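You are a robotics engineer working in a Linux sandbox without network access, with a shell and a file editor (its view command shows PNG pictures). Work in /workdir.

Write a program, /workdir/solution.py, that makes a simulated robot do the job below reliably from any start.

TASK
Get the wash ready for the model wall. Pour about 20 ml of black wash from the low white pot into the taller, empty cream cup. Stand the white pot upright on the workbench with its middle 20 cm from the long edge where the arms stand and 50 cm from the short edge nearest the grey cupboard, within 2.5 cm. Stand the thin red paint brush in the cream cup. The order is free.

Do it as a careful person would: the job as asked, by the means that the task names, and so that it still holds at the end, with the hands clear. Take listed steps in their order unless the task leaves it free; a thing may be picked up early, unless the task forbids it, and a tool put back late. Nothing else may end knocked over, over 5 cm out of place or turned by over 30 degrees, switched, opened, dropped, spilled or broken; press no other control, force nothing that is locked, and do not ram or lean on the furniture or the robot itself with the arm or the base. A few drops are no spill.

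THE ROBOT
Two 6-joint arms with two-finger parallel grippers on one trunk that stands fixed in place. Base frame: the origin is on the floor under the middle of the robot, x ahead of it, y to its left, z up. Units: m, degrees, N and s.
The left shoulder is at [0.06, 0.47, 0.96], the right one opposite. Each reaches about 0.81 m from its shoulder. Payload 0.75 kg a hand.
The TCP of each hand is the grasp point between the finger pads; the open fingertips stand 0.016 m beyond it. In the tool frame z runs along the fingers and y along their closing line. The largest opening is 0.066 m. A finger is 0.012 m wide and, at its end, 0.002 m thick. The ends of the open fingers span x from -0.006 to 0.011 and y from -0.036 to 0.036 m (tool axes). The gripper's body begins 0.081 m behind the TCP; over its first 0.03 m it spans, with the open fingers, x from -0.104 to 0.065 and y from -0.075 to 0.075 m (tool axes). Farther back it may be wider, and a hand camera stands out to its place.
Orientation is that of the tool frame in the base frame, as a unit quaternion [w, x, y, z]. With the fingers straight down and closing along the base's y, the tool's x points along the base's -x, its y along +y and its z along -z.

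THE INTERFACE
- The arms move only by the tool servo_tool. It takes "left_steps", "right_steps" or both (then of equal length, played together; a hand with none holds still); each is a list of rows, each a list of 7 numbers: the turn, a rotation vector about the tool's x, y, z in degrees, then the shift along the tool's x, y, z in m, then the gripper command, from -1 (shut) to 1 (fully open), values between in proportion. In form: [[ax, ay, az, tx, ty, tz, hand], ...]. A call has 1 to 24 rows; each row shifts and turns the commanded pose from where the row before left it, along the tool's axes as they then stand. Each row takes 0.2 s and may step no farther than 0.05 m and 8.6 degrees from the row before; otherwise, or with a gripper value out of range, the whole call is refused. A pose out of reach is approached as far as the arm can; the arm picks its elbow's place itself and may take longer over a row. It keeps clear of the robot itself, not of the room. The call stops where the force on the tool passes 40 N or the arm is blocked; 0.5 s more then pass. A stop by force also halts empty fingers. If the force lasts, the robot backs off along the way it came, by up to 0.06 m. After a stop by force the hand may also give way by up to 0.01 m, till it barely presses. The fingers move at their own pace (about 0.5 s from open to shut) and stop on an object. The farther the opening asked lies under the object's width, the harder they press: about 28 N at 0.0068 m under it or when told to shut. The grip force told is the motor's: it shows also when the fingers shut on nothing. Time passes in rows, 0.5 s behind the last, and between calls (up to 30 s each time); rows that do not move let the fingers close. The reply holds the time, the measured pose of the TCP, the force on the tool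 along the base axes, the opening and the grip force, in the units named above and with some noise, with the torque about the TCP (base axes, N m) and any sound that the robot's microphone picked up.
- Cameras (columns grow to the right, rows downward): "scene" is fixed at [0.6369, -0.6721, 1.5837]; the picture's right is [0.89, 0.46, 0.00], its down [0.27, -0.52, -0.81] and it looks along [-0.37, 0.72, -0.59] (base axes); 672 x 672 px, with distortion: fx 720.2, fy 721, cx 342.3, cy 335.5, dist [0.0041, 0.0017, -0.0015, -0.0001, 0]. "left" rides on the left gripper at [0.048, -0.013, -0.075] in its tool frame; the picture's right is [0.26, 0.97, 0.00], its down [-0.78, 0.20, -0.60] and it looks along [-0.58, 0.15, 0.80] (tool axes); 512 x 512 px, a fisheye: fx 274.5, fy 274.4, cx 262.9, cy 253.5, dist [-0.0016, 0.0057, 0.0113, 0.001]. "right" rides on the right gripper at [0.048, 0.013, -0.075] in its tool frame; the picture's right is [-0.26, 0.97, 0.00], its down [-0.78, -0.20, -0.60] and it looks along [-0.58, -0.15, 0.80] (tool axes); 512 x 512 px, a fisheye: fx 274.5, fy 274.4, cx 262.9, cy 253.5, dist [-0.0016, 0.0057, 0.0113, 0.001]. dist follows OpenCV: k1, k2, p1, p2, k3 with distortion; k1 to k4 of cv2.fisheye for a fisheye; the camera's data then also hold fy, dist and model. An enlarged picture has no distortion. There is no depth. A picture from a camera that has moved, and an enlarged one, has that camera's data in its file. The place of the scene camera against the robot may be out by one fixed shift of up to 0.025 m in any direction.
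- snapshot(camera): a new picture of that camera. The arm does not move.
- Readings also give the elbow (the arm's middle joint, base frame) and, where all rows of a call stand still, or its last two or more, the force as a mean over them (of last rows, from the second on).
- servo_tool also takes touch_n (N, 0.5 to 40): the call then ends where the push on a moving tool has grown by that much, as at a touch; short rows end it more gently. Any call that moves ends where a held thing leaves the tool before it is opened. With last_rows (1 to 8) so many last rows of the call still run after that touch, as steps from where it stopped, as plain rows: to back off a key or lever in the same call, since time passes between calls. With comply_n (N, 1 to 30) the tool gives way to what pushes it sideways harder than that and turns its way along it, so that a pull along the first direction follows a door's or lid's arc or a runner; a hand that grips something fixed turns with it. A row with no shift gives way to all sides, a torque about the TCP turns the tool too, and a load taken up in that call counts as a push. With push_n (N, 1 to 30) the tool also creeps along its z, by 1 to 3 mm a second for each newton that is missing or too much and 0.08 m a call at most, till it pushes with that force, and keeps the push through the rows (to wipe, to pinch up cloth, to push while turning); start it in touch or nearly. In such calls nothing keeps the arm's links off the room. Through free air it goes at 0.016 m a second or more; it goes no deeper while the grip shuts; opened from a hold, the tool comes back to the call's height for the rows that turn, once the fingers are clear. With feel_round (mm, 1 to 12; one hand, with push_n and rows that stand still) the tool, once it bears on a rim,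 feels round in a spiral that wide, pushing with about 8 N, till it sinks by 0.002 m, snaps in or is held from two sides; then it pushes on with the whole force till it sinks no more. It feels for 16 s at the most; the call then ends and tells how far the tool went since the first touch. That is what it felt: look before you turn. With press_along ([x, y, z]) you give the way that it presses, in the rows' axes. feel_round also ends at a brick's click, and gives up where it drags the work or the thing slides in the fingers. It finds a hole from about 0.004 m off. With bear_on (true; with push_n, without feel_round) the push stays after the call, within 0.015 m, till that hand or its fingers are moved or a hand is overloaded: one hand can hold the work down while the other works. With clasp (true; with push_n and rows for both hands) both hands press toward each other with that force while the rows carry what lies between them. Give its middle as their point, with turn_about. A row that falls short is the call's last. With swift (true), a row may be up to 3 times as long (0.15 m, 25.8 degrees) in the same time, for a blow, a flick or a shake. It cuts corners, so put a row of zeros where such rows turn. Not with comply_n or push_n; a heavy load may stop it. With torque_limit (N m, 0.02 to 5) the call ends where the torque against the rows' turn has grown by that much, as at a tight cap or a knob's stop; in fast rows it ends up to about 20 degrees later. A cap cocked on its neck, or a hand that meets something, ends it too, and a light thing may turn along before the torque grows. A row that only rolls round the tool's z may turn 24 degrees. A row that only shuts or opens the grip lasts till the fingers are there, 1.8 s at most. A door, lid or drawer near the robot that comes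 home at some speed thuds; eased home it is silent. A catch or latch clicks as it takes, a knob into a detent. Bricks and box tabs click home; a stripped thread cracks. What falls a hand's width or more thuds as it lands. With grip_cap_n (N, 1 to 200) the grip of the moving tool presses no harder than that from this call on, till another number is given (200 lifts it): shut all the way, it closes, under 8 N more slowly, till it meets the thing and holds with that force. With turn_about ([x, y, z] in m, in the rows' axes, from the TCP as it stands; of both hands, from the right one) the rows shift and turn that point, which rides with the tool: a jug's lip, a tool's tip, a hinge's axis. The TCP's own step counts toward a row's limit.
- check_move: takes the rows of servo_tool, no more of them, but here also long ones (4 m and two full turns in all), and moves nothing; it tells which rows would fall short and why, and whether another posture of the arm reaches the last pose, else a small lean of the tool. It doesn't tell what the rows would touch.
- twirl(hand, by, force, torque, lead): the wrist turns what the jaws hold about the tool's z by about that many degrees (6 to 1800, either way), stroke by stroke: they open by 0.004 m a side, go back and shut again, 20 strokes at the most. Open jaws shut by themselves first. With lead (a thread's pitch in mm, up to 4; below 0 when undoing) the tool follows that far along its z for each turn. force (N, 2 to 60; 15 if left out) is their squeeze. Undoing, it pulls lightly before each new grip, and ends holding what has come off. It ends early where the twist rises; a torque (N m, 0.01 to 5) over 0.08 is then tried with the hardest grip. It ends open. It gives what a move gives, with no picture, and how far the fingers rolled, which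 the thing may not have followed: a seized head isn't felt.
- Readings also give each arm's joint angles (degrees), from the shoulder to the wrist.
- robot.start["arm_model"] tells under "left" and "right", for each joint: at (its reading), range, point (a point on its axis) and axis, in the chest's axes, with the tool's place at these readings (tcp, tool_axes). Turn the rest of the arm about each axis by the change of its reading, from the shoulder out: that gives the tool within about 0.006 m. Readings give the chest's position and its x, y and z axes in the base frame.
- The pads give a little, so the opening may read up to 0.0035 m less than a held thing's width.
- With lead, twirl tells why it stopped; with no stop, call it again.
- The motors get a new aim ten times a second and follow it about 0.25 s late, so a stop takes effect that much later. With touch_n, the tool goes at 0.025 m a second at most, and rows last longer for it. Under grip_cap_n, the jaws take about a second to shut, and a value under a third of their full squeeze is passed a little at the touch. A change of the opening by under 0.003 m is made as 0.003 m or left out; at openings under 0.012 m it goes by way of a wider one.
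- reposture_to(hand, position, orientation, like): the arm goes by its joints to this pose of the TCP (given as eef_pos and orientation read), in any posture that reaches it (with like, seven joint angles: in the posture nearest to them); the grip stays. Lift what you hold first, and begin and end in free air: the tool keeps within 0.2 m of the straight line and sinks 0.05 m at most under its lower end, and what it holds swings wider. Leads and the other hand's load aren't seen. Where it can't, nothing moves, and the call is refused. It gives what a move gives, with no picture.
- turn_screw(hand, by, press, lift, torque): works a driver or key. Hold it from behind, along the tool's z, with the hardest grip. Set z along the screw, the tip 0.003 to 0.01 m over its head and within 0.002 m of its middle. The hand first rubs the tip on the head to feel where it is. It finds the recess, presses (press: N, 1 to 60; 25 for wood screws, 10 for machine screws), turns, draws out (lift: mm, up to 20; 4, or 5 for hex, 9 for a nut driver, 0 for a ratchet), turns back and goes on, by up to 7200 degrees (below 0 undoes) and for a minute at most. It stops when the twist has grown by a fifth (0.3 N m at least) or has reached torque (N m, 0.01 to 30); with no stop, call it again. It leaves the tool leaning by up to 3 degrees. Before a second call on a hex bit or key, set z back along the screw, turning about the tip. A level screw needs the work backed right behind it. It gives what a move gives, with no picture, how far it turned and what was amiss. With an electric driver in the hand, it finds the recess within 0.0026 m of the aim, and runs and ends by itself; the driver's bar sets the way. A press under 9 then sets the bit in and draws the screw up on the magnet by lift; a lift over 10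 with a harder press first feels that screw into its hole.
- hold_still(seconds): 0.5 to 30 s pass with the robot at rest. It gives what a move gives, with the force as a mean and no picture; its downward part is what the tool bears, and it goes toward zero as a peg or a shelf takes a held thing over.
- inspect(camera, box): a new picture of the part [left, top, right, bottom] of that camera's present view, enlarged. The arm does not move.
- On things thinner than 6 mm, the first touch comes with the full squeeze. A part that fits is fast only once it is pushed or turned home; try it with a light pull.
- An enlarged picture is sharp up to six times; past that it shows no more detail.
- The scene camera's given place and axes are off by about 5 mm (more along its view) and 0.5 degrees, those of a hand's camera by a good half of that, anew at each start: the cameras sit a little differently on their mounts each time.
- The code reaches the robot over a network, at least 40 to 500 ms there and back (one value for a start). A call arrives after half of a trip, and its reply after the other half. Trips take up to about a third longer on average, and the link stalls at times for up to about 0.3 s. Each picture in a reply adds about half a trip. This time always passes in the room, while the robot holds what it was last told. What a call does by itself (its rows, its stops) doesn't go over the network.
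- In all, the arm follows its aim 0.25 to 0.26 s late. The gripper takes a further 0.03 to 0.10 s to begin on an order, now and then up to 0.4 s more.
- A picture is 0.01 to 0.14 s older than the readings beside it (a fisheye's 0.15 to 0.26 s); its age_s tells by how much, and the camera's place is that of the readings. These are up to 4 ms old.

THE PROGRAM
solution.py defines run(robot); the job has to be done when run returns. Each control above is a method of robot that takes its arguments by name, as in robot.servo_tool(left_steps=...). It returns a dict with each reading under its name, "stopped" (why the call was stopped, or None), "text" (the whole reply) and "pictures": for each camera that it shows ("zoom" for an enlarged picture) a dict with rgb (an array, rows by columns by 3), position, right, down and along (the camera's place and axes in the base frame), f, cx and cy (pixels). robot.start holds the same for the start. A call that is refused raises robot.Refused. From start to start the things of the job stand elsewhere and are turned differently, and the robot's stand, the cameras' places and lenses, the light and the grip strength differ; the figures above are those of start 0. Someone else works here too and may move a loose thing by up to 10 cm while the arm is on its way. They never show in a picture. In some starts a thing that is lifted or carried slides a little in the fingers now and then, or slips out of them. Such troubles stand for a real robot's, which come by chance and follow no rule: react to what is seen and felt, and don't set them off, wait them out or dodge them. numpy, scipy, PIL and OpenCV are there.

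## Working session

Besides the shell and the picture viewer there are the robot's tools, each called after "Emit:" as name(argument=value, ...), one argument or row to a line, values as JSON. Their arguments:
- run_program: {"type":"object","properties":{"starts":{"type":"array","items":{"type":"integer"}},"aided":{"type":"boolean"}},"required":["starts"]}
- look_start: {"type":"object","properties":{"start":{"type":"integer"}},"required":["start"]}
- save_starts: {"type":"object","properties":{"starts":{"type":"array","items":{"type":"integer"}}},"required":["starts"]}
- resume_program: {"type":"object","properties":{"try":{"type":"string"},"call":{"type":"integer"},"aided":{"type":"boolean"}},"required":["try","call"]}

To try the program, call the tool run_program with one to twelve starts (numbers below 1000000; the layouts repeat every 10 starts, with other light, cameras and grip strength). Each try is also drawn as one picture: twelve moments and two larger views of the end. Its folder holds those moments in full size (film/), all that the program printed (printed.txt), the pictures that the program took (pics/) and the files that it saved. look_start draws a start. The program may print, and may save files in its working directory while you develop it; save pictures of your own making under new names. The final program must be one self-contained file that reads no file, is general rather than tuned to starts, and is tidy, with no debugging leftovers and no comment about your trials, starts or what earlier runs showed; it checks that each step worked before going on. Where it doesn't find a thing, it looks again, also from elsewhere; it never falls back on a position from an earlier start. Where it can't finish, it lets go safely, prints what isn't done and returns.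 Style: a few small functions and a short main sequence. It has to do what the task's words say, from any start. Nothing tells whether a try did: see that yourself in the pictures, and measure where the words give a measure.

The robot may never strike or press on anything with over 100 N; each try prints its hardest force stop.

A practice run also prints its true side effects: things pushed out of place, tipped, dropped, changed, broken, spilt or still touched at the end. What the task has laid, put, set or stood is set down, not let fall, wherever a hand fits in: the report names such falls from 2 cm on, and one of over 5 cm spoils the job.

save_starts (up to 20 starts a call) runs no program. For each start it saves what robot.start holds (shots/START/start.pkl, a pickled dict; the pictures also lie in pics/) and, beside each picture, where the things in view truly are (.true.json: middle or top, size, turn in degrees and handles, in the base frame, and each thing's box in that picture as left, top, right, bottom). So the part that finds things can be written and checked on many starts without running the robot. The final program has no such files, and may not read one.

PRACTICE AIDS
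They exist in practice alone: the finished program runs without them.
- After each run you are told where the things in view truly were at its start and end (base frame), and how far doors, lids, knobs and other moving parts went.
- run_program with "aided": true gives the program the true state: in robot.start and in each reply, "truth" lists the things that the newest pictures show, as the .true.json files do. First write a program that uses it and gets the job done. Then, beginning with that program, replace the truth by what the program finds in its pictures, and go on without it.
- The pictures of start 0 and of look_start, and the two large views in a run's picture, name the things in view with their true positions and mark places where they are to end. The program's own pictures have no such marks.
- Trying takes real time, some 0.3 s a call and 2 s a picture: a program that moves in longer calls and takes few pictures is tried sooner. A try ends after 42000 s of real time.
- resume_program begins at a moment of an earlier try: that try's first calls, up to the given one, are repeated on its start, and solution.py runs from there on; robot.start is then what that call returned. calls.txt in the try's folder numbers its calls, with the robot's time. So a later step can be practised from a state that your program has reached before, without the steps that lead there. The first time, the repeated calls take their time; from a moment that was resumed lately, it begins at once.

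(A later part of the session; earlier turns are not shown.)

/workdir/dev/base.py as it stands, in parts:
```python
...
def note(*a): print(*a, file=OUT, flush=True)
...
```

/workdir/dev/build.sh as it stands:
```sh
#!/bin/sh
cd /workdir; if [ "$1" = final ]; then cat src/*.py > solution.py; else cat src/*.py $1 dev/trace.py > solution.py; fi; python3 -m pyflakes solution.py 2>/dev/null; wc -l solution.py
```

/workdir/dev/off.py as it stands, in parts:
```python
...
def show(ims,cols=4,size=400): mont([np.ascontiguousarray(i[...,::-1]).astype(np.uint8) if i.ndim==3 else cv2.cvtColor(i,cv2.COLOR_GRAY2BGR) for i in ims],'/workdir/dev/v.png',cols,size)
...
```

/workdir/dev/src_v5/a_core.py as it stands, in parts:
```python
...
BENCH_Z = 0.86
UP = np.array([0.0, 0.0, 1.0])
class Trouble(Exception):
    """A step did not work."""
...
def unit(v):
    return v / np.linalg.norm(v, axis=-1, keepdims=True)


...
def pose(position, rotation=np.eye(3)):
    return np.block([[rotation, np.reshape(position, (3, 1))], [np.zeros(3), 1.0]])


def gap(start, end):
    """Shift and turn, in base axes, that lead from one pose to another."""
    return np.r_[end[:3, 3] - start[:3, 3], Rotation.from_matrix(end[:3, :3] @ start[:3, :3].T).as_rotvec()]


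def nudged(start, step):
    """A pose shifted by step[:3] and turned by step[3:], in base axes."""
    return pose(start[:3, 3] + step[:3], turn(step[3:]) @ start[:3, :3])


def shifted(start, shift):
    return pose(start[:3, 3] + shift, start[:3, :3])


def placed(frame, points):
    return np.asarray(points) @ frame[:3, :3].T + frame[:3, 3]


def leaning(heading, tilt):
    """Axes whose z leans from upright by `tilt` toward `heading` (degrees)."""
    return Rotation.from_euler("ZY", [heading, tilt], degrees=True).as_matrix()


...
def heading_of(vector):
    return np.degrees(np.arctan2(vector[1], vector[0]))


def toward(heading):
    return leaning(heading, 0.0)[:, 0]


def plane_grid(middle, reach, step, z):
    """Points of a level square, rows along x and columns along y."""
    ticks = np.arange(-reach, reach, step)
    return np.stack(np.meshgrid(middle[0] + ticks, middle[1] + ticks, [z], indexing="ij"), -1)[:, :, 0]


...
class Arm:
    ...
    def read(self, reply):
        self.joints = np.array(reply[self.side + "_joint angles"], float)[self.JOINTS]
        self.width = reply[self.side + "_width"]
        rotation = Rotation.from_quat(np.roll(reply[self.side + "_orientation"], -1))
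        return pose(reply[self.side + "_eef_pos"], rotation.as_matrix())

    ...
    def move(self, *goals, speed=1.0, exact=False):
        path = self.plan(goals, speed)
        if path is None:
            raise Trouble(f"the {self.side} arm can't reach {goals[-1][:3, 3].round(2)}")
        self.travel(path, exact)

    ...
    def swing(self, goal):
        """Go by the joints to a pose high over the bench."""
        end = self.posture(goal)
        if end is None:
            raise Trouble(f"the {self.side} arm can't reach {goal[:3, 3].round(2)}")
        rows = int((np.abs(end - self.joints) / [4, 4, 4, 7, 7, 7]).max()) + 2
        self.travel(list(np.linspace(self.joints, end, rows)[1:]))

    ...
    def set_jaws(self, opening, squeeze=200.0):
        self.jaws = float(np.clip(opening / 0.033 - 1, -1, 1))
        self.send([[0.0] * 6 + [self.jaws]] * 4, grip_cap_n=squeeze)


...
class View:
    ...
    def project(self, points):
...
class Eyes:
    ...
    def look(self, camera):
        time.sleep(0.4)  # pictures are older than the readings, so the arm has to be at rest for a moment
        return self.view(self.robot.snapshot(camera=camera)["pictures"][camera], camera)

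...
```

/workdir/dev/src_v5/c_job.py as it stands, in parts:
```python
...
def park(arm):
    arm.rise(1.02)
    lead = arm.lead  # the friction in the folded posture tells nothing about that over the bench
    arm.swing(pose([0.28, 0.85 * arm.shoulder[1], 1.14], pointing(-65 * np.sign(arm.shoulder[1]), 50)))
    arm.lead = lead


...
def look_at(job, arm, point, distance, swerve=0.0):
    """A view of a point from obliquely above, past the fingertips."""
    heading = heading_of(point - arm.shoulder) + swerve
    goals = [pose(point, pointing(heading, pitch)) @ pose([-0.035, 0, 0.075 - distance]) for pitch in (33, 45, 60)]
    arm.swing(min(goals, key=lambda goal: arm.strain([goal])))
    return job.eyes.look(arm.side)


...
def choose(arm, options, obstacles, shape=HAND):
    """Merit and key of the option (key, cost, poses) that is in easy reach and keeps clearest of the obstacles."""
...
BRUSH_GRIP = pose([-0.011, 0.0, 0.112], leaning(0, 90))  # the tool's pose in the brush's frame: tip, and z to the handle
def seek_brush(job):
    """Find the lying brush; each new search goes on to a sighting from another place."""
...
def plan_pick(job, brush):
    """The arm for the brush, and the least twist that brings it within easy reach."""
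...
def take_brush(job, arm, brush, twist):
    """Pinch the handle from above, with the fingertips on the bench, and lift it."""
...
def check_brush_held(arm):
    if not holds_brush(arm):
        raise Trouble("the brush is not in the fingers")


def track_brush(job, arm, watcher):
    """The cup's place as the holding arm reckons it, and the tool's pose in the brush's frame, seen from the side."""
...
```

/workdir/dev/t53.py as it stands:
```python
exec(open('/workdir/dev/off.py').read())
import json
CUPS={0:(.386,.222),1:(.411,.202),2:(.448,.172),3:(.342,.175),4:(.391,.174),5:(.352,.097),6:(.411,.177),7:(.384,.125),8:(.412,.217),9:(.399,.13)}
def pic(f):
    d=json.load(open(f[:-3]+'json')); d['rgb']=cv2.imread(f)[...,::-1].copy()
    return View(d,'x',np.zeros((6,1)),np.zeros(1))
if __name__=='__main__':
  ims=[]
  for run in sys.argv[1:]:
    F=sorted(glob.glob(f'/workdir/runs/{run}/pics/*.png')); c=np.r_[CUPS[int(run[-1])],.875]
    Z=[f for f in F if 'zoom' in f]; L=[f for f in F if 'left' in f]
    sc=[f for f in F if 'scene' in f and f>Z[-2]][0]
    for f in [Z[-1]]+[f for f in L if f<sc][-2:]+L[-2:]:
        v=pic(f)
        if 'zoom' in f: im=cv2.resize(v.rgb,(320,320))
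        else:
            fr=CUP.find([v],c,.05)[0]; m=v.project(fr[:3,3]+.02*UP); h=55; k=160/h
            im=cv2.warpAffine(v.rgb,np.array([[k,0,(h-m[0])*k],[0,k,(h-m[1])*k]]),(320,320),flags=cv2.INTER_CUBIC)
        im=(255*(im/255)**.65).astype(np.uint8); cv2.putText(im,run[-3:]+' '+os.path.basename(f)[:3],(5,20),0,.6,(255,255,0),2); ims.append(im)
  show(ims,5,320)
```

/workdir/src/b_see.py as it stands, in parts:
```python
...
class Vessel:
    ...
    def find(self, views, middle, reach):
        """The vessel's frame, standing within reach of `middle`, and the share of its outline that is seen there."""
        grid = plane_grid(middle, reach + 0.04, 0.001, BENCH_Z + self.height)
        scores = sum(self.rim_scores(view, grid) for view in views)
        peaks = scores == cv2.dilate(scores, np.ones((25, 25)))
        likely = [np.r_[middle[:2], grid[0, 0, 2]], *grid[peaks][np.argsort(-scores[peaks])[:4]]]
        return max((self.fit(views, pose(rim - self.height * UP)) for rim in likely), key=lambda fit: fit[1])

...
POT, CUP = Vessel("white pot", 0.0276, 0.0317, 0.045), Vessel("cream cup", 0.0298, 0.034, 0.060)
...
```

```bash
cd /workdir && cat > dev/exp1.py <<'E'


# ---- experiment: stand the brush by friction, tip away from the wall (aided, for measuring)
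EXP = dict(a=0.01)
def _T(job):
    T = job.robot.log[-1][2]["truth"]; T = {t["name"]: t for t in (T if isinstance(T, list) else T["things"])}
    return T.get("red paint brush"), T.get("mixing cup")
def _state(job):
    b, c = _T(job)
    if not b or not c: return "?"
    m = (np.array(b["centre"]) - c["centre"]) * 1000
    return "%d,%d,%d y%d t%d" % (*m.round(), b["yaw"], round(1000 * b["foot_top_z"][1] - 860))
def dipping(cup, hold, heading, psi):
    a = EXP["a"]; th = np.degrees(np.arctan2(0.025 - a, 0.055))
    forward, side = th * np.cos(np.radians(psi)), th * np.sin(np.radians(psi))
    upright, leant = (Rotation.from_euler("ZYX", [heading, forward, lean], degrees=True).as_matrix() for lean in (0, side))
    frames = [pose(cup + up * UP - 0.03 * upright[:, 2] * [1, 1, 0], upright) for up in (0.125, 0.08, 0.03)]
    release = pose(cup + 0.005 * UP + a * unit(leant[:, 2] * [1, 1, 0]), leant) @ hold
    clear = release @ pose([0, 0, -0.055])
    return [frame @ hold for frame in frames] + [release, clear, shifted(clear, 0.1 * UP)]
def plan_dip(job, arm, cup, hold, *start):
    reach = heading_of(cup - arm.shoulder)
    options = [(way, 2e-4 * abs(way[0] - reach) + 5e-4 * abs(abs(way[1]) - EXP["psi"]), [*start, *dipping(cup, hold, *way)])
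               for way in product(reach + np.arange(-40, 41, 5), range(-150, 181, 30))]
    bench = plane_grid(cup, 0.3, 0.008, BENCH_Z).reshape(-1, 3)
    way = choose(arm, options, np.vstack([bench, job.clutter, cup + CUP.shape, job.places[POT] + POT.shape]))[1]
    if way is None:
        raise Trouble("no way")
    return way
def dip_brush(job):
    rng = np.random.default_rng(int(job.robot.start["pictures"]["scene"]["rgb"].sum()))
    trials = list(zip(rng.permutation([0.0, 0.005, 0.010, 0.015]), rng.permutation([0, 0, 90, 60])))
    EXP["a"], EXP["psi"] = trials[0]
    brush = seek_brush(job)
    arm, twist = plan_pick(job, brush)
    watcher = job.left if arm is job.right else job.right
    take_brush(job, arm, brush, twist)
    cup, hold = job.places[CUP], BRUSH_GRIP
    look_at(job, watcher, cup + 0.08 * UP, 0.27)
    arm.swing(dipping(cup, hold, *plan_dip(job, arm, cup, hold))[0])
    cup, hold = track_brush(job, arm, watcher)
    try:
      for n, (EXP["a"], EXP["psi"]) in enumerate(trials):
        way = plan_dip(job, arm, cup, hold, arm.tool)
        arm.move(*dipping(cup, hold, *way)[n > 0:2], speed=0.5, exact=True)
        cup, hold = track_brush(job, arm, watcher)
        dipped, release, clear, above = dipping(cup, hold, *way)[2:]
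        arm.move(dipped, speed=0.3)
        for share in (0.4, 0.7, 1.0):
            arm.move(nudged(dipped, share * gap(dipped, release)), speed=0.25)
        job.eyes.look(watcher.side)
        b, c = _T(job); out = [_state(job)]
        offset = placed(arm.tool @ np.linalg.inv(hold), [0, 0, 0.09]) - b["centre"]
        want = 1000 * (placed(release @ np.linalg.inv(hold), [0, 0, 0.09]) - cup - 0.03 * UP)
        arm.set_jaws(0.014); out.append(_state(job))
        arm.set_jaws(0.05); out.append(_state(job))
        arm.move(clear, speed=0.5)
        job.robot.hold_still(seconds=6); job.eyes.look(watcher.side); out.append(_state(job))
        note("EXP a%d h%d psi%d want %s: " % (EXP["a"] * 1000, *way, want.round()), " | ".join(out))
        if n == len(trials) - 1: break
        b, c = _T(job); th = np.degrees(np.arccos(min(1, (b["centre"][2] - 0.8632) / 0.09)))
        if b["centre"][2] > 0.94: th = np.degrees(np.arctan2(0.026 - EXP["a"], 0.056))
        axis = leaning(b["yaw"] + 180, th)[:, 2]
        z = toward(way[0]); z = unit(z - 0.6 * (z @ axis) * axis); y = unit(np.cross(axis, z))
        grip = pose(np.array(b["centre"]) + offset + 0.022 * axis - 0.008 * z, np.c_[np.cross(y, z), y, z])
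        arm.move(grip @ pose([0, 0, -0.05]), speed=0.6); arm.move(grip, speed=0.4, exact=True)
        arm.set_jaws(0.0); check_brush_held(arm)
        hold = np.linalg.inv(pose(np.array(b["centre"]) + offset - 0.09 * axis, np.c_[np.cross(y, axis), y, axis])) @ arm.tool
        arm.move(shifted(arm.tool, 0.012 * UP + 0.01 * axis), pose(cup + 0.03 * UP, leaning(way[0], 5)) @ hold, pose(cup + 0.08 * UP, leaning(way[0], 5)) @ hold, speed=0.5)
    except (Trouble, TypeError) as e:
        note("EXP ended", e); arm.set_jaws(0.05)
    park(arm)
def stand_brush(job):
    dip_brush(job)
E
dev/build.sh dev/exp1.py
```

```text
1207 solution.py
```

Emit:
run_program(
  starts=[102,103,104,105,107,109],
  aided=true,
)

```text
start 102: the program ran to its end; ended at 360 s after 179 calls; force stops 0; side effects: none; picture: runs/032_start102/film.png
truly, at the start (base frame, m): wash pot middle [0.645, 0.276, 0.883], turned 95.0 degrees; mixing cup middle [0.448, 0.172, 0.89], turned -75.0 degrees; workbench top [0.75, -0.09, 0.86], turned 90.0 degrees; red paint brush middle [0.359, -0.132, 0.867], turned 91.0 degrees; lid middle [0.4, 0.35, 0.953], turned 65.0 degrees; lid middle [0.408, 0.408, 0.953], turned 77.0 degrees; black paint bottle middle [0.4, 0.35, 0.909], turned 65.0 degrees; lid middle [0.4, 0.466, 0.953], turned 89.0 degrees; white paint bottle middle [0.408, 0.408, 0.909], turned 77.0 degrees; grey paint bottle middle [0.4, 0.466, 0.909], turned 89.0 degrees; lid middle [0.408, 0.524, 0.953], turned 101.0 degrees; dryer speed switch middle [0.487, -0.376, 0.91], slid to 0.0 (shut 0.0, open 0.02); small model wall middle [0.52, 0.38, 0.889], turned -84.0 degrees; dryer heat switch middle [0.481, -0.324, 0.902], slid to 0.01 (shut 0.0, open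 0.02); umber paint bottle middle [0.408, 0.524, 0.909], turned 101.0 degrees; hair dryer middle [0.537, -0.369, 0.9], turned 6.0 degrees
truly, at the end (base frame, m): wash pot middle [0.55, 0.242, 0.883], turned 99.0 degrees; mixing cup middle [0.448, 0.172, 0.89], turned -75.0 degrees; workbench top [0.75, -0.09, 0.86], turned 90.0 degrees; red paint brush middle [0.445, 0.206, 0.931], turned -88.0 degrees; lid middle [0.4, 0.35, 0.953], turned 65.0 degrees; lid middle [0.408, 0.408, 0.953], turned 77.0 degrees; lid middle [0.4, 0.466, 0.953], turned 89.0 degrees; lid middle [0.408, 0.524, 0.953], turned 101.0 degrees; black paint bottle middle [0.4, 0.35, 0.909], turned 65.0 degrees; white paint bottle middle [0.408, 0.408, 0.909], turned 77.0 degrees; grey paint bottle middle [0.4, 0.466, 0.909], turned 89.0 degrees; lid middle [0.4, 0.582, 0.953], turned 113.0 degrees; umber paint bottle middle [0.408, 0.524, 0.909], turned 101.0 degrees; dryer speed switch middle [0.487, -0.376, 0.91], slid to 0.0 (shut 0.0, open 0.02); dryer heat switch middle [0.481, -0.324, 0.902], slid to 0.01 (shut 0.0, open 0.02); ochre paint bottle middle [0.4, 0.582, 0.909], turned 113.0 degrees
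truly, parts that move: dryer speed switch slides from 0 (shut) to 20 (open) mm: 0 at the start, 0 to 0 on the way, 0 at the end; dryer heat switch slides from 0 (shut) to 20 (open) mm: 10 at the start, 10 to 10 on the way, 10 at the end; water spray bottle trigger turns from 0 (shut) to 20 (open) degrees: -0 at the start, -0 to -0 on the way, -0 at the end
cup 0.0; pot 40.9; cup 20.5; pot 20.9; By their levels, the pot has given 20 ml and the cup holds 21 ml.
pot 21.0; stand_brush: the brush is not where it was

start 103: the program ran to its end; ended at 476 s after 242 calls; force stops 0; side effects: none; picture: runs/032_start103/film.png
truly, at the start (base frame, m): wash pot middle [0.693, 0.221, 0.883], turned -21.0 degrees; mixing cup middle [0.342, 0.175, 0.89], turned -173.0 degrees; workbench top [0.7, -0.14, 0.86], turned 90.0 degrees; red paint brush middle [0.309, -0.182, 0.867], turned 91.0 degrees; lid middle [0.35, 0.3, 0.953], turned 65.0 degrees; lid middle [0.358, 0.358, 0.953], turned 77.0 degrees; black paint bottle middle [0.35, 0.3, 0.909], turned 65.0 degrees; lid middle [0.35, 0.416, 0.953], turned 89.0 degrees; white paint bottle middle [0.358, 0.358, 0.909], turned 77.0 degrees; dryer speed switch middle [0.437, -0.426, 0.91], slid to 0.0 (shut 0.0, open 0.02); foam offcut middle [0.33, 0.082, 0.861], turned 140.0 degrees; dryer heat switch middle [0.431, -0.374, 0.902], slid to 0.01 (shut 0.0, open 0.02); hair dryer middle [0.487, -0.419, 0.9], turned 6.0 degrees; grey paint bottle middle [0.35, 0.416, 0.909], turned 89.0 degrees; lid middle [0.358, 0.474, 0.953], turned 101.0 degrees; small model wall middle [0.47, 0.33, 0.889], turned -84.0 degrees
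truly, at the end (base frame, m): wash pot middle [0.507, 0.202, 0.883], turned -40.0 degrees; mixing cup middle [0.343, 0.176, 0.89], turned -173.0 degrees; workbench top [0.7, -0.14, 0.86], turned 90.0 degrees; red paint brush middle [0.363, 0.148, 0.931], turned 130.0 degrees; lid middle [0.35, 0.416, 0.953], turned 89.0 degrees; lid middle [0.358, 0.358, 0.953], turned 77.0 degrees; lid middle [0.358, 0.474, 0.953], turned 101.0 degrees; lid middle [0.35, 0.3, 0.953], turned 65.0 degrees; lid middle [0.35, 0.532, 0.953], turned 113.0 degrees; grey paint bottle middle [0.35, 0.416, 0.909], turned 89.0 degrees; white paint bottle middle [0.358, 0.358, 0.909], turned 77.0 degrees; umber paint bottle middle [0.358, 0.474, 0.909], turned 101.0 degrees; black paint bottle middle [0.35, 0.3, 0.909], turned 65.0 degrees; dryer speed switch middle [0.437, -0.426, 0.91], slid to 0.0 (shut 0.0, open 0.02); dryer heat switch middle [0.431, -0.374, 0.902], slid to 0.01 (shut 0.0, open 0.02); ochre paint bottle middle [0.35, 0.532, 0.909], turned 113.0 degrees
truly, parts that move: dryer speed switch slides from 0 (shut) to 20 (open) mm: 0 at the start, 0 to 0 on the way, 0 at the end; dryer heat switch slides from 0 (shut) to 20 (open) mm: 10 at the start, 10 to 10 on the way, 10 at the end; water spray bottle trigger turns from 0 (shut) to 20 (open) degrees: -0 at the start, -0 to -0 on the way, -0 at the end
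cup 0.0; pot 43.8; cup 20.8; pot 23.1; By their levels, the pot has given 21 ml and the cup holds 21 ml.
pot 23.1; stand_brush: the brush is not where it was

start 104: the program ran to its end; ended at 392 s after 183 calls; force stops 0; side effects: none; picture: runs/032_start104/film.png
truly, at the start (base frame, m): wash pot middle [0.655, 0.2, 0.883], turned -74.0 degrees; mixing cup middle [0.391, 0.174, 0.89], turned -106.0 degrees; workbench top [0.7, -0.14, 0.86], turned 90.0 degrees; red paint brush middle [0.309, -0.182, 0.867], turned 91.0 degrees; lid middle [0.35, 0.3, 0.953], turned 65.0 degrees; lid middle [0.358, 0.358, 0.953], turned 77.0 degrees; black paint bottle middle [0.35, 0.3, 0.909], turned 65.0 degrees; dryer speed switch middle [0.437, -0.426, 0.91], slid to 0.0 (shut 0.0, open 0.02); lid middle [0.35, 0.416, 0.953], turned 89.0 degrees; white paint bottle middle [0.358, 0.358, 0.909], turned 77.0 degrees; dryer heat switch middle [0.431, -0.374, 0.902], slid to 0.01 (shut 0.0, open 0.02); foam offcut middle [0.33, 0.082, 0.861], turned 140.0 degrees; hair dryer middle [0.487, -0.419, 0.9], turned 6.0 degrees; grey paint bottle middle [0.35, 0.416, 0.909], turned 89.0 degrees; small model wall middle [0.47, 0.33, 0.889], turned -84.0 degrees; long palette middle [0.393, 0.034, 0.864], turned 90.0 degrees
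truly, at the end (base frame, m): wash pot middle [0.5, 0.197, 0.883], turned -131.0 degrees; mixing cup middle [0.391, 0.175, 0.89], turned -105.0 degrees; workbench top [0.7, -0.14, 0.86], turned 90.0 degrees; red paint brush middle [0.37, 0.202, 0.93], turned -52.0 degrees; lid middle [0.35, 0.416, 0.953], turned 89.0 degrees; lid middle [0.358, 0.358, 0.953], turned 77.0 degrees; lid middle [0.358, 0.474, 0.953], turned 101.0 degrees; lid middle [0.35, 0.3, 0.953], turned 65.0 degrees; lid middle [0.35, 0.532, 0.953], turned 113.0 degrees; grey paint bottle middle [0.35, 0.416, 0.909], turned 89.0 degrees; white paint bottle middle [0.358, 0.358, 0.909], turned 77.0 degrees; umber paint bottle middle [0.358, 0.474, 0.909], turned 101.0 degrees; black paint bottle middle [0.35, 0.3, 0.909], turned 65.0 degrees; ochre paint bottle middle [0.35, 0.532, 0.909], turned 113.0 degrees; dryer speed switch middle [0.437, -0.426, 0.91], slid to 0.0 (shut 0.0, open 0.02); dryer heat switch middle [0.431, -0.374, 0.902], slid to 0.01 (shut 0.0, open 0.02)
truly, parts that move: dryer speed switch slides from 0 (shut) to 20 (open) mm: 0 at the start, 0 to 0 on the way, 0 at the end; dryer heat switch slides from 0 (shut) to 20 (open) mm: 10 at the start, 10 to 10 on the way, 10 at the end; water spray bottle trigger turns from 0 (shut) to 20 (open) degrees: -0 at the start, -0 to -0 on the way, -0 at the end
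cup 0.0; pot 42.7; cup 21.2; pot 22.3; By their levels, the pot has given 20 ml and the cup holds 21 ml.
pot 22.2;

start 105: the program ran to its end; ended at 452 s after 226 calls; force stops 0; side effects: spilled 5 ml or g; something was spilt; picture: runs/032_start105/film.png
truly, at the start (base frame, m): wash pot middle [0.493, 0.172, 0.883], turned 98.0 degrees; mixing cup middle [0.352, 0.097, 0.89], turned -19.0 degrees; workbench top [0.7, -0.19, 0.86], turned 90.0 degrees; red paint brush middle [0.309, -0.232, 0.867], turned 91.0 degrees; lid middle [0.35, 0.25, 0.953], turned 65.0 degrees; lid middle [0.358, 0.308, 0.953], turned 77.0 degrees; black paint bottle middle [0.35, 0.25, 0.909], turned 65.0 degrees; model wall middle [0.406, -0.15, 0.895], turned 137.0 degrees; long palette middle [0.393, -0.016, 0.864], turned 90.0 degrees; foam offcut middle [0.33, 0.032, 0.861], turned 140.0 degrees; white paint bottle middle [0.358, 0.308, 0.909], turned 77.0 degrees; lid middle [0.35, 0.366, 0.953], turned 89.0 degrees; square palette middle [0.448, -0.088, 0.864], turned 90.0 degrees; cracked wall end middle [0.453, -0.194, 0.88], turned 137.0 degrees; grey paint bottle middle [0.35, 0.366, 0.909], turned 89.0 degrees; rinse tin middle [0.528, -0.035, 0.901], turned 90.0 degrees
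truly, at the end (base frame, m): wash pot middle [0.496, 0.152, 0.883], turned 67.0 degrees; mixing cup middle [0.353, 0.097, 0.89], turned -19.0 degrees; workbench top [0.7, -0.19, 0.86], turned 90.0 degrees; red paint brush middle [0.356, 0.131, 0.93], turned -96.0 degrees; lid middle [0.358, 0.308, 0.953], turned 77.0 degrees; lid middle [0.35, 0.25, 0.953], turned 65.0 degrees; grey paint bottle middle [0.35, 0.366, 0.909], turned 89.0 degrees; ochre paint bottle middle [0.35, 0.482, 0.909], turned 113.0 degrees; white paint bottle middle [0.358, 0.308, 0.909], turned 77.0 degrees; dryer heat switch middle [0.431, -0.424, 0.902], slid to 0.01 (shut 0.0, open 0.02); dryer speed switch middle [0.437, -0.476, 0.91], slid to 0.0 (shut 0.0, open 0.02); black paint bottle middle [0.35, 0.25, 0.909], turned 65.0 degrees; hair dryer middle [0.487, -0.469, 0.9], turned 6.0 degrees; bare foam block middle [0.51, 0.421, 0.892], turned -102.0 degrees; small model wall middle [0.47, 0.281, 0.889], turned -84.0 degrees; water spray bottle middle [0.54, 0.57, 0.972], turned 150.0 degrees
truly, parts that move: dryer heat switch slides from 0 (shut) to 20 (open) mm: 10 at the start, 10 to 10 on the way, 10 at the end; dryer speed switch slides from 0 (shut) to 20 (open) mm: 0 at the start, 0 to 0 on the way, 0 at the end; water spray bottle trigger turns from 0 (shut) to 20 (open) degrees: -0 at the start, -0 to -0 on the way, -0 at the end
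cup 0.0; pot 37.0; cup 20.4; pot 17.4; By their levels, the pot has given 20 ml and the cup holds 20 ml.
pot 17.3;

start 107: the program ran to its end; ended at 398 s after 196 calls; force stops 0; side effects: none; picture: runs/032_start107/film.png
truly, at the start (base frame, m): wash pot middle [0.665, 0.197, 0.883], turned 14.0 degrees; mixing cup middle [0.384, 0.125, 0.89], turned 167.0 degrees; workbench top [0.7, -0.14, 0.86], turned 90.0 degrees; red paint brush middle [0.309, -0.182, 0.867], turned 91.0 degrees; lid middle [0.35, 0.3, 0.953], turned 65.0 degrees; lid middle [0.358, 0.358, 0.953], turned 77.0 degrees; black paint bottle middle [0.35, 0.3, 0.909], turned 65.0 degrees; model wall middle [0.406, -0.1, 0.895], turned 137.0 degrees; lid middle [0.35, 0.416, 0.953], turned 89.0 degrees; white paint bottle middle [0.358, 0.358, 0.909], turned 77.0 degrees; long palette middle [0.393, 0.034, 0.864], turned 90.0 degrees; square palette middle [0.448, -0.038, 0.864], turned 90.0 degrees; cracked wall end middle [0.453, -0.145, 0.88], turned 137.0 degrees; grey paint bottle middle [0.35, 0.416, 0.909], turned 89.0 degrees; small model wall middle [0.47, 0.33, 0.889], turned -84.0 degrees; lid middle [0.358, 0.474, 0.953], turned 101.0 degrees
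truly, at the end (base frame, m): wash pot middle [0.502, 0.194, 0.883], turned -14.0 degrees; mixing cup middle [0.384, 0.125, 0.89], turned 166.0 degrees; workbench top [0.7, -0.14, 0.86], turned 90.0 degrees; red paint brush middle [0.396, 0.251, 0.864], turned -121.0 degrees; lid middle [0.35, 0.416, 0.953], turned 89.0 degrees; lid middle [0.358, 0.358, 0.953], turned 77.0 degrees; lid middle [0.358, 0.474, 0.953], turned 101.0 degrees; lid middle [0.35, 0.3, 0.953], turned 65.0 degrees; lid middle [0.35, 0.532, 0.953], turned 113.0 degrees; grey paint bottle middle [0.35, 0.416, 0.909], turned 89.0 degrees; white paint bottle middle [0.358, 0.358, 0.909], turned 77.0 degrees; umber paint bottle middle [0.358, 0.474, 0.909], turned 101.0 degrees; black paint bottle middle [0.35, 0.3, 0.909], turned 65.0 degrees; ochre paint bottle middle [0.35, 0.532, 0.909], turned 113.0 degrees; dryer speed switch middle [0.437, -0.426, 0.91], slid to 0.0 (shut 0.0, open 0.02); dryer heat switch middle [0.431, -0.374, 0.902], slid to 0.01 (shut 0.0, open 0.02)
truly, parts that move: dryer heat switch slides from 0 (shut) to 20 (open) mm: 10 at the start, 10 to 10 on the way, 10 at the end; dryer speed switch slides from 0 (shut) to 20 (open) mm: 0 at the start, 0 to 0 on the way, 0 at the end; water spray bottle trigger turns from 0 (shut) to 20 (open) degrees: -0 at the start, -0 to -0 on the way, -0 at the end
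cup 0.0; pot 39.3; cup 19.3; pot 20.7; By their levels, the pot has given 19 ml and the cup holds 19 ml.
pot 20.5;

start 109: the program ran to its end; ended at 432 s after 244 calls; force stops 0; side effects: none; picture: runs/032_start109/film.png
truly, at the start (base frame, m): wash pot middle [0.633, 0.138, 0.883], turned -40.0 degrees; mixing cup middle [0.399, 0.13, 0.89], turned -34.0 degrees; workbench top [0.75, -0.19, 0.86], turned 90.0 degrees; red paint brush middle [0.359, -0.232, 0.867], turned 91.0 degrees; lid middle [0.4, 0.25, 0.953], turned 65.0 degrees; lid middle [0.408, 0.308, 0.953], turned 77.0 degrees; black paint bottle middle [0.4, 0.25, 0.909], turned 65.0 degrees; lid middle [0.4, 0.366, 0.953], turned 89.0 degrees; white paint bottle middle [0.408, 0.308, 0.909], turned 77.0 degrees; model wall middle [0.456, -0.15, 0.895], turned 137.0 degrees; grey paint bottle middle [0.4, 0.366, 0.909], turned 89.0 degrees; lid middle [0.408, 0.424, 0.953], turned 101.0 degrees; long palette middle [0.443, -0.016, 0.864], turned 90.0 degrees; small model wall middle [0.52, 0.28, 0.889], turned -84.0 degrees; square palette middle [0.498, -0.088, 0.864], turned 90.0 degrees; umber paint bottle middle [0.408, 0.424, 0.909], turned 101.0 degrees
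truly, at the end (base frame, m): wash pot middle [0.553, 0.153, 0.883], turned -52.0 degrees; mixing cup middle [0.419, 0.117, 0.89], turned -18.0 degrees; workbench top [0.75, -0.19, 0.86], turned 90.0 degrees; red paint brush middle [0.408, 0.15, 0.93], turned -70.0 degrees; lid middle [0.4, 0.366, 0.953], turned 89.0 degrees; lid middle [0.408, 0.424, 0.953], turned 101.0 degrees; lid middle [0.4, 0.482, 0.953], turned 113.0 degrees; lid middle [0.408, 0.308, 0.953], turned 77.0 degrees; lid middle [0.4, 0.25, 0.953], turned 65.0 degrees; grey paint bottle middle [0.4, 0.366, 0.909], turned 89.0 degrees; umber paint bottle middle [0.408, 0.424, 0.909], turned 101.0 degrees; ochre paint bottle middle [0.4, 0.482, 0.909], turned 113.0 degrees; white paint bottle middle [0.408, 0.308, 0.909], turned 77.0 degrees; black paint bottle middle [0.4, 0.25, 0.909], turned 65.0 degrees; dryer heat switch middle [0.481, -0.424, 0.902], slid to 0.01 (shut 0.0, open 0.02); dryer speed switch middle [0.487, -0.476, 0.91], slid to 0.0 (shut 0.0, open 0.02)
truly, parts that move: dryer heat switch slides from 0 (shut) to 20 (open) mm: 10 at the start, 10 to 10 on the way, 10 at the end; dryer speed switch slides from 0 (shut) to 20 (open) mm: 0 at the start, 0 to 0 on the way, 0 at the end; water spray bottle trigger turns from 0 (shut) to 20 (open) degrees: -0 at the start, -0 to -0 on the way, -0 at the end
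cup 0.0; pot 45.6; cup 22.9; pot 24.6; By their levels, the pot has given 21 ml and the cup holds 23 ml.
pot 24.9;
```

```bash
cd /workdir; grep "EXP" runs/032_start*/notes.txt | sed 's/runs.032_start//; s/.notes.txt//'
```

```text
102:EXP a15 h44 psi-60 want [-8. 30. 64.]:  -5,29,67 y-80 t186 | -3,34,41 y-88 t142 | -3,34,41 y-88 t142 | -3,34,41 y-88 t142
102:EXP ended the right arm can't reach [0.43 0.22 0.95]
103:EXP a10 h81 psi0 want [ 5. 33. 62.]:  6,33,61 y-98 t179 | 3,34,40 y-96 t140 | 3,34,40 y-96 t140 | 3,34,40 y-96 t140
103:EXP a0 h76 psi60 want [36. 10. 57.]:  37,9,58 y-164 t172 | 30,18,41 y-151 t140 | 30,18,41 y-151 t140 | 30,18,41 y-151 t140
103:EXP a5 h96 psi0 want [-4. 36. 60.]:  -1,37,59 y-83 t175 | -1,35,41 y-83 t142 | -1,35,41 y-83 t142 | -1,35,41 y-83 t142
103:EXP a15 h71 psi90 want [ 29. -10.  64.]:  31,-10,66 y164 t185 | 33,-11,61 y165 t180 | 37,-12,53 y165 t164 | 17,-30,41 y126 t141
104:EXP a15 h78 psi0 want [ 6. 30. 64.]:  9,31,66 y-102 t185 | 9,33,41 y-102 t140 | 9,33,40 y-103 t140 | 9,33,40 y-106 t140
104:EXP a0 h77 psi-60 want [-28.  24.  57.]:  -22,24,60 y-41 t174 | -21,27,40 y-52 t140 | -21,27,40 y-52 t140 | -21,27,40 y-52 t140
104:EXP ended the right arm can't reach [0.33 0.16 0.96]
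105:EXP a15 h77 psi0 want [ 7. 30. 64.]:  11,29,64 y-103 t183 | 10,32,41 y-102 t140 | 10,32,41 y-102 t140 | 9,32,41 y-102 t140
105:EXP a10 h72 psi30 want [25. 22. 62.]:  28,22,62 y-136 t180 | 22,26,41 y-126 t140 | 22,26,41 y-126 t140 | 22,26,41 y-126 t140
105:EXP a5 h72 psi60 want [35.  7. 60.]:  36,7,60 y-169 t176 | 31,15,41 y-156 t141 | 31,15,41 y-156 t141 | 31,15,41 y-156 t141
105:EXP a0 h87 psi0 want [ 2. 37. 57.]:  4,37,58 y-94 t172 | 3,34,40 y-96 t140 | 3,34,40 y-96 t140 | 3,34,40 y-96 t140
107:EXP a15 h71 psi0 want [10. 30. 64.]:  12,30,63 y-106 t182 | 14,32,41 y-108 t141 | 14,32,41 y-108 t141 | 14,32,41 y-108 t141
107:EXP a10 h71 psi0 want [11. 32. 62.]:  16,31,63 y-106 t181 | 14,32,41 y-108 t141 | 14,32,41 y-108 t141 | 14,32,41 y-108 t141
107:EXP ended the right arm can't reach [0.39 0.15 0.99]
109:EXP a5 h75 psi0 want [ 9. 35. 60.]:  10,32,58 y-106 t173 | 12,33,41 y-107 t141 | 12,32,40 y-109 t140 | 13,32,40 y-111 t140
109:EXP a0 h70 psi60 want [37.  6. 57.]:  38,3,56 y-172 t170 | 33,10,40 y-163 t140 | 33,10,40 y-163 t140 | 33,10,40 y-163 t140
109:EXP a15 h64 psi60 want [31.  2. 64.]:  32,0,62 y-177 t182 | 35,0,61 y-176 t179 | 35,-1,41 y-177 t141 | 35,-1,41 y-177 t141
109:EXP a10 h88 psi-30 want [-16.  29.  62.]:  -14,25,60 y-63 t178 | -10,33,40 y-71 t140 | -10,33,40 y-71 t140 | -10,33,40 y-71 t140
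```

```bash
cd /workdir && dev/build.sh final; cat > dev/t54.py <<'E'
__name__='x'
exec(open('/workdir/dev/t53.py').read())
ims=[]
for run in sys.argv[1:]:
    F=sorted(glob.glob(f'/workdir/runs/{run}/pics/*left.png')); c=np.r_[CUPS[int(run[-1])],.875]
    for f in F[-2:]:
        v=pic(f); fr=CUP.find([v],c,.05)[0]; m=v.project(fr[:3,3]+.02*UP); h=62; k=100/h
        im=cv2.warpAffine(v.rgb,np.array([[k,0,(h-m[0])*k],[0,k,(h-m[1])*k]]),(200,200),flags=cv2.INTER_CUBIC)
        im=(255*(im/255)**.65).astype(np.uint8); cv2.putText(im,run[-3:],(5,15),0,.5,(255,255,0),1); ims.append(im)
show(ims,8,200)
E
OMP_NUM_THREADS=1 python3 dev/t54.py 030_start{85,90,91,92,93,94,95,96,97,98,99} 031_start10{0,1,3,4,6,8,9}
```

```text
1052 solution.py
```

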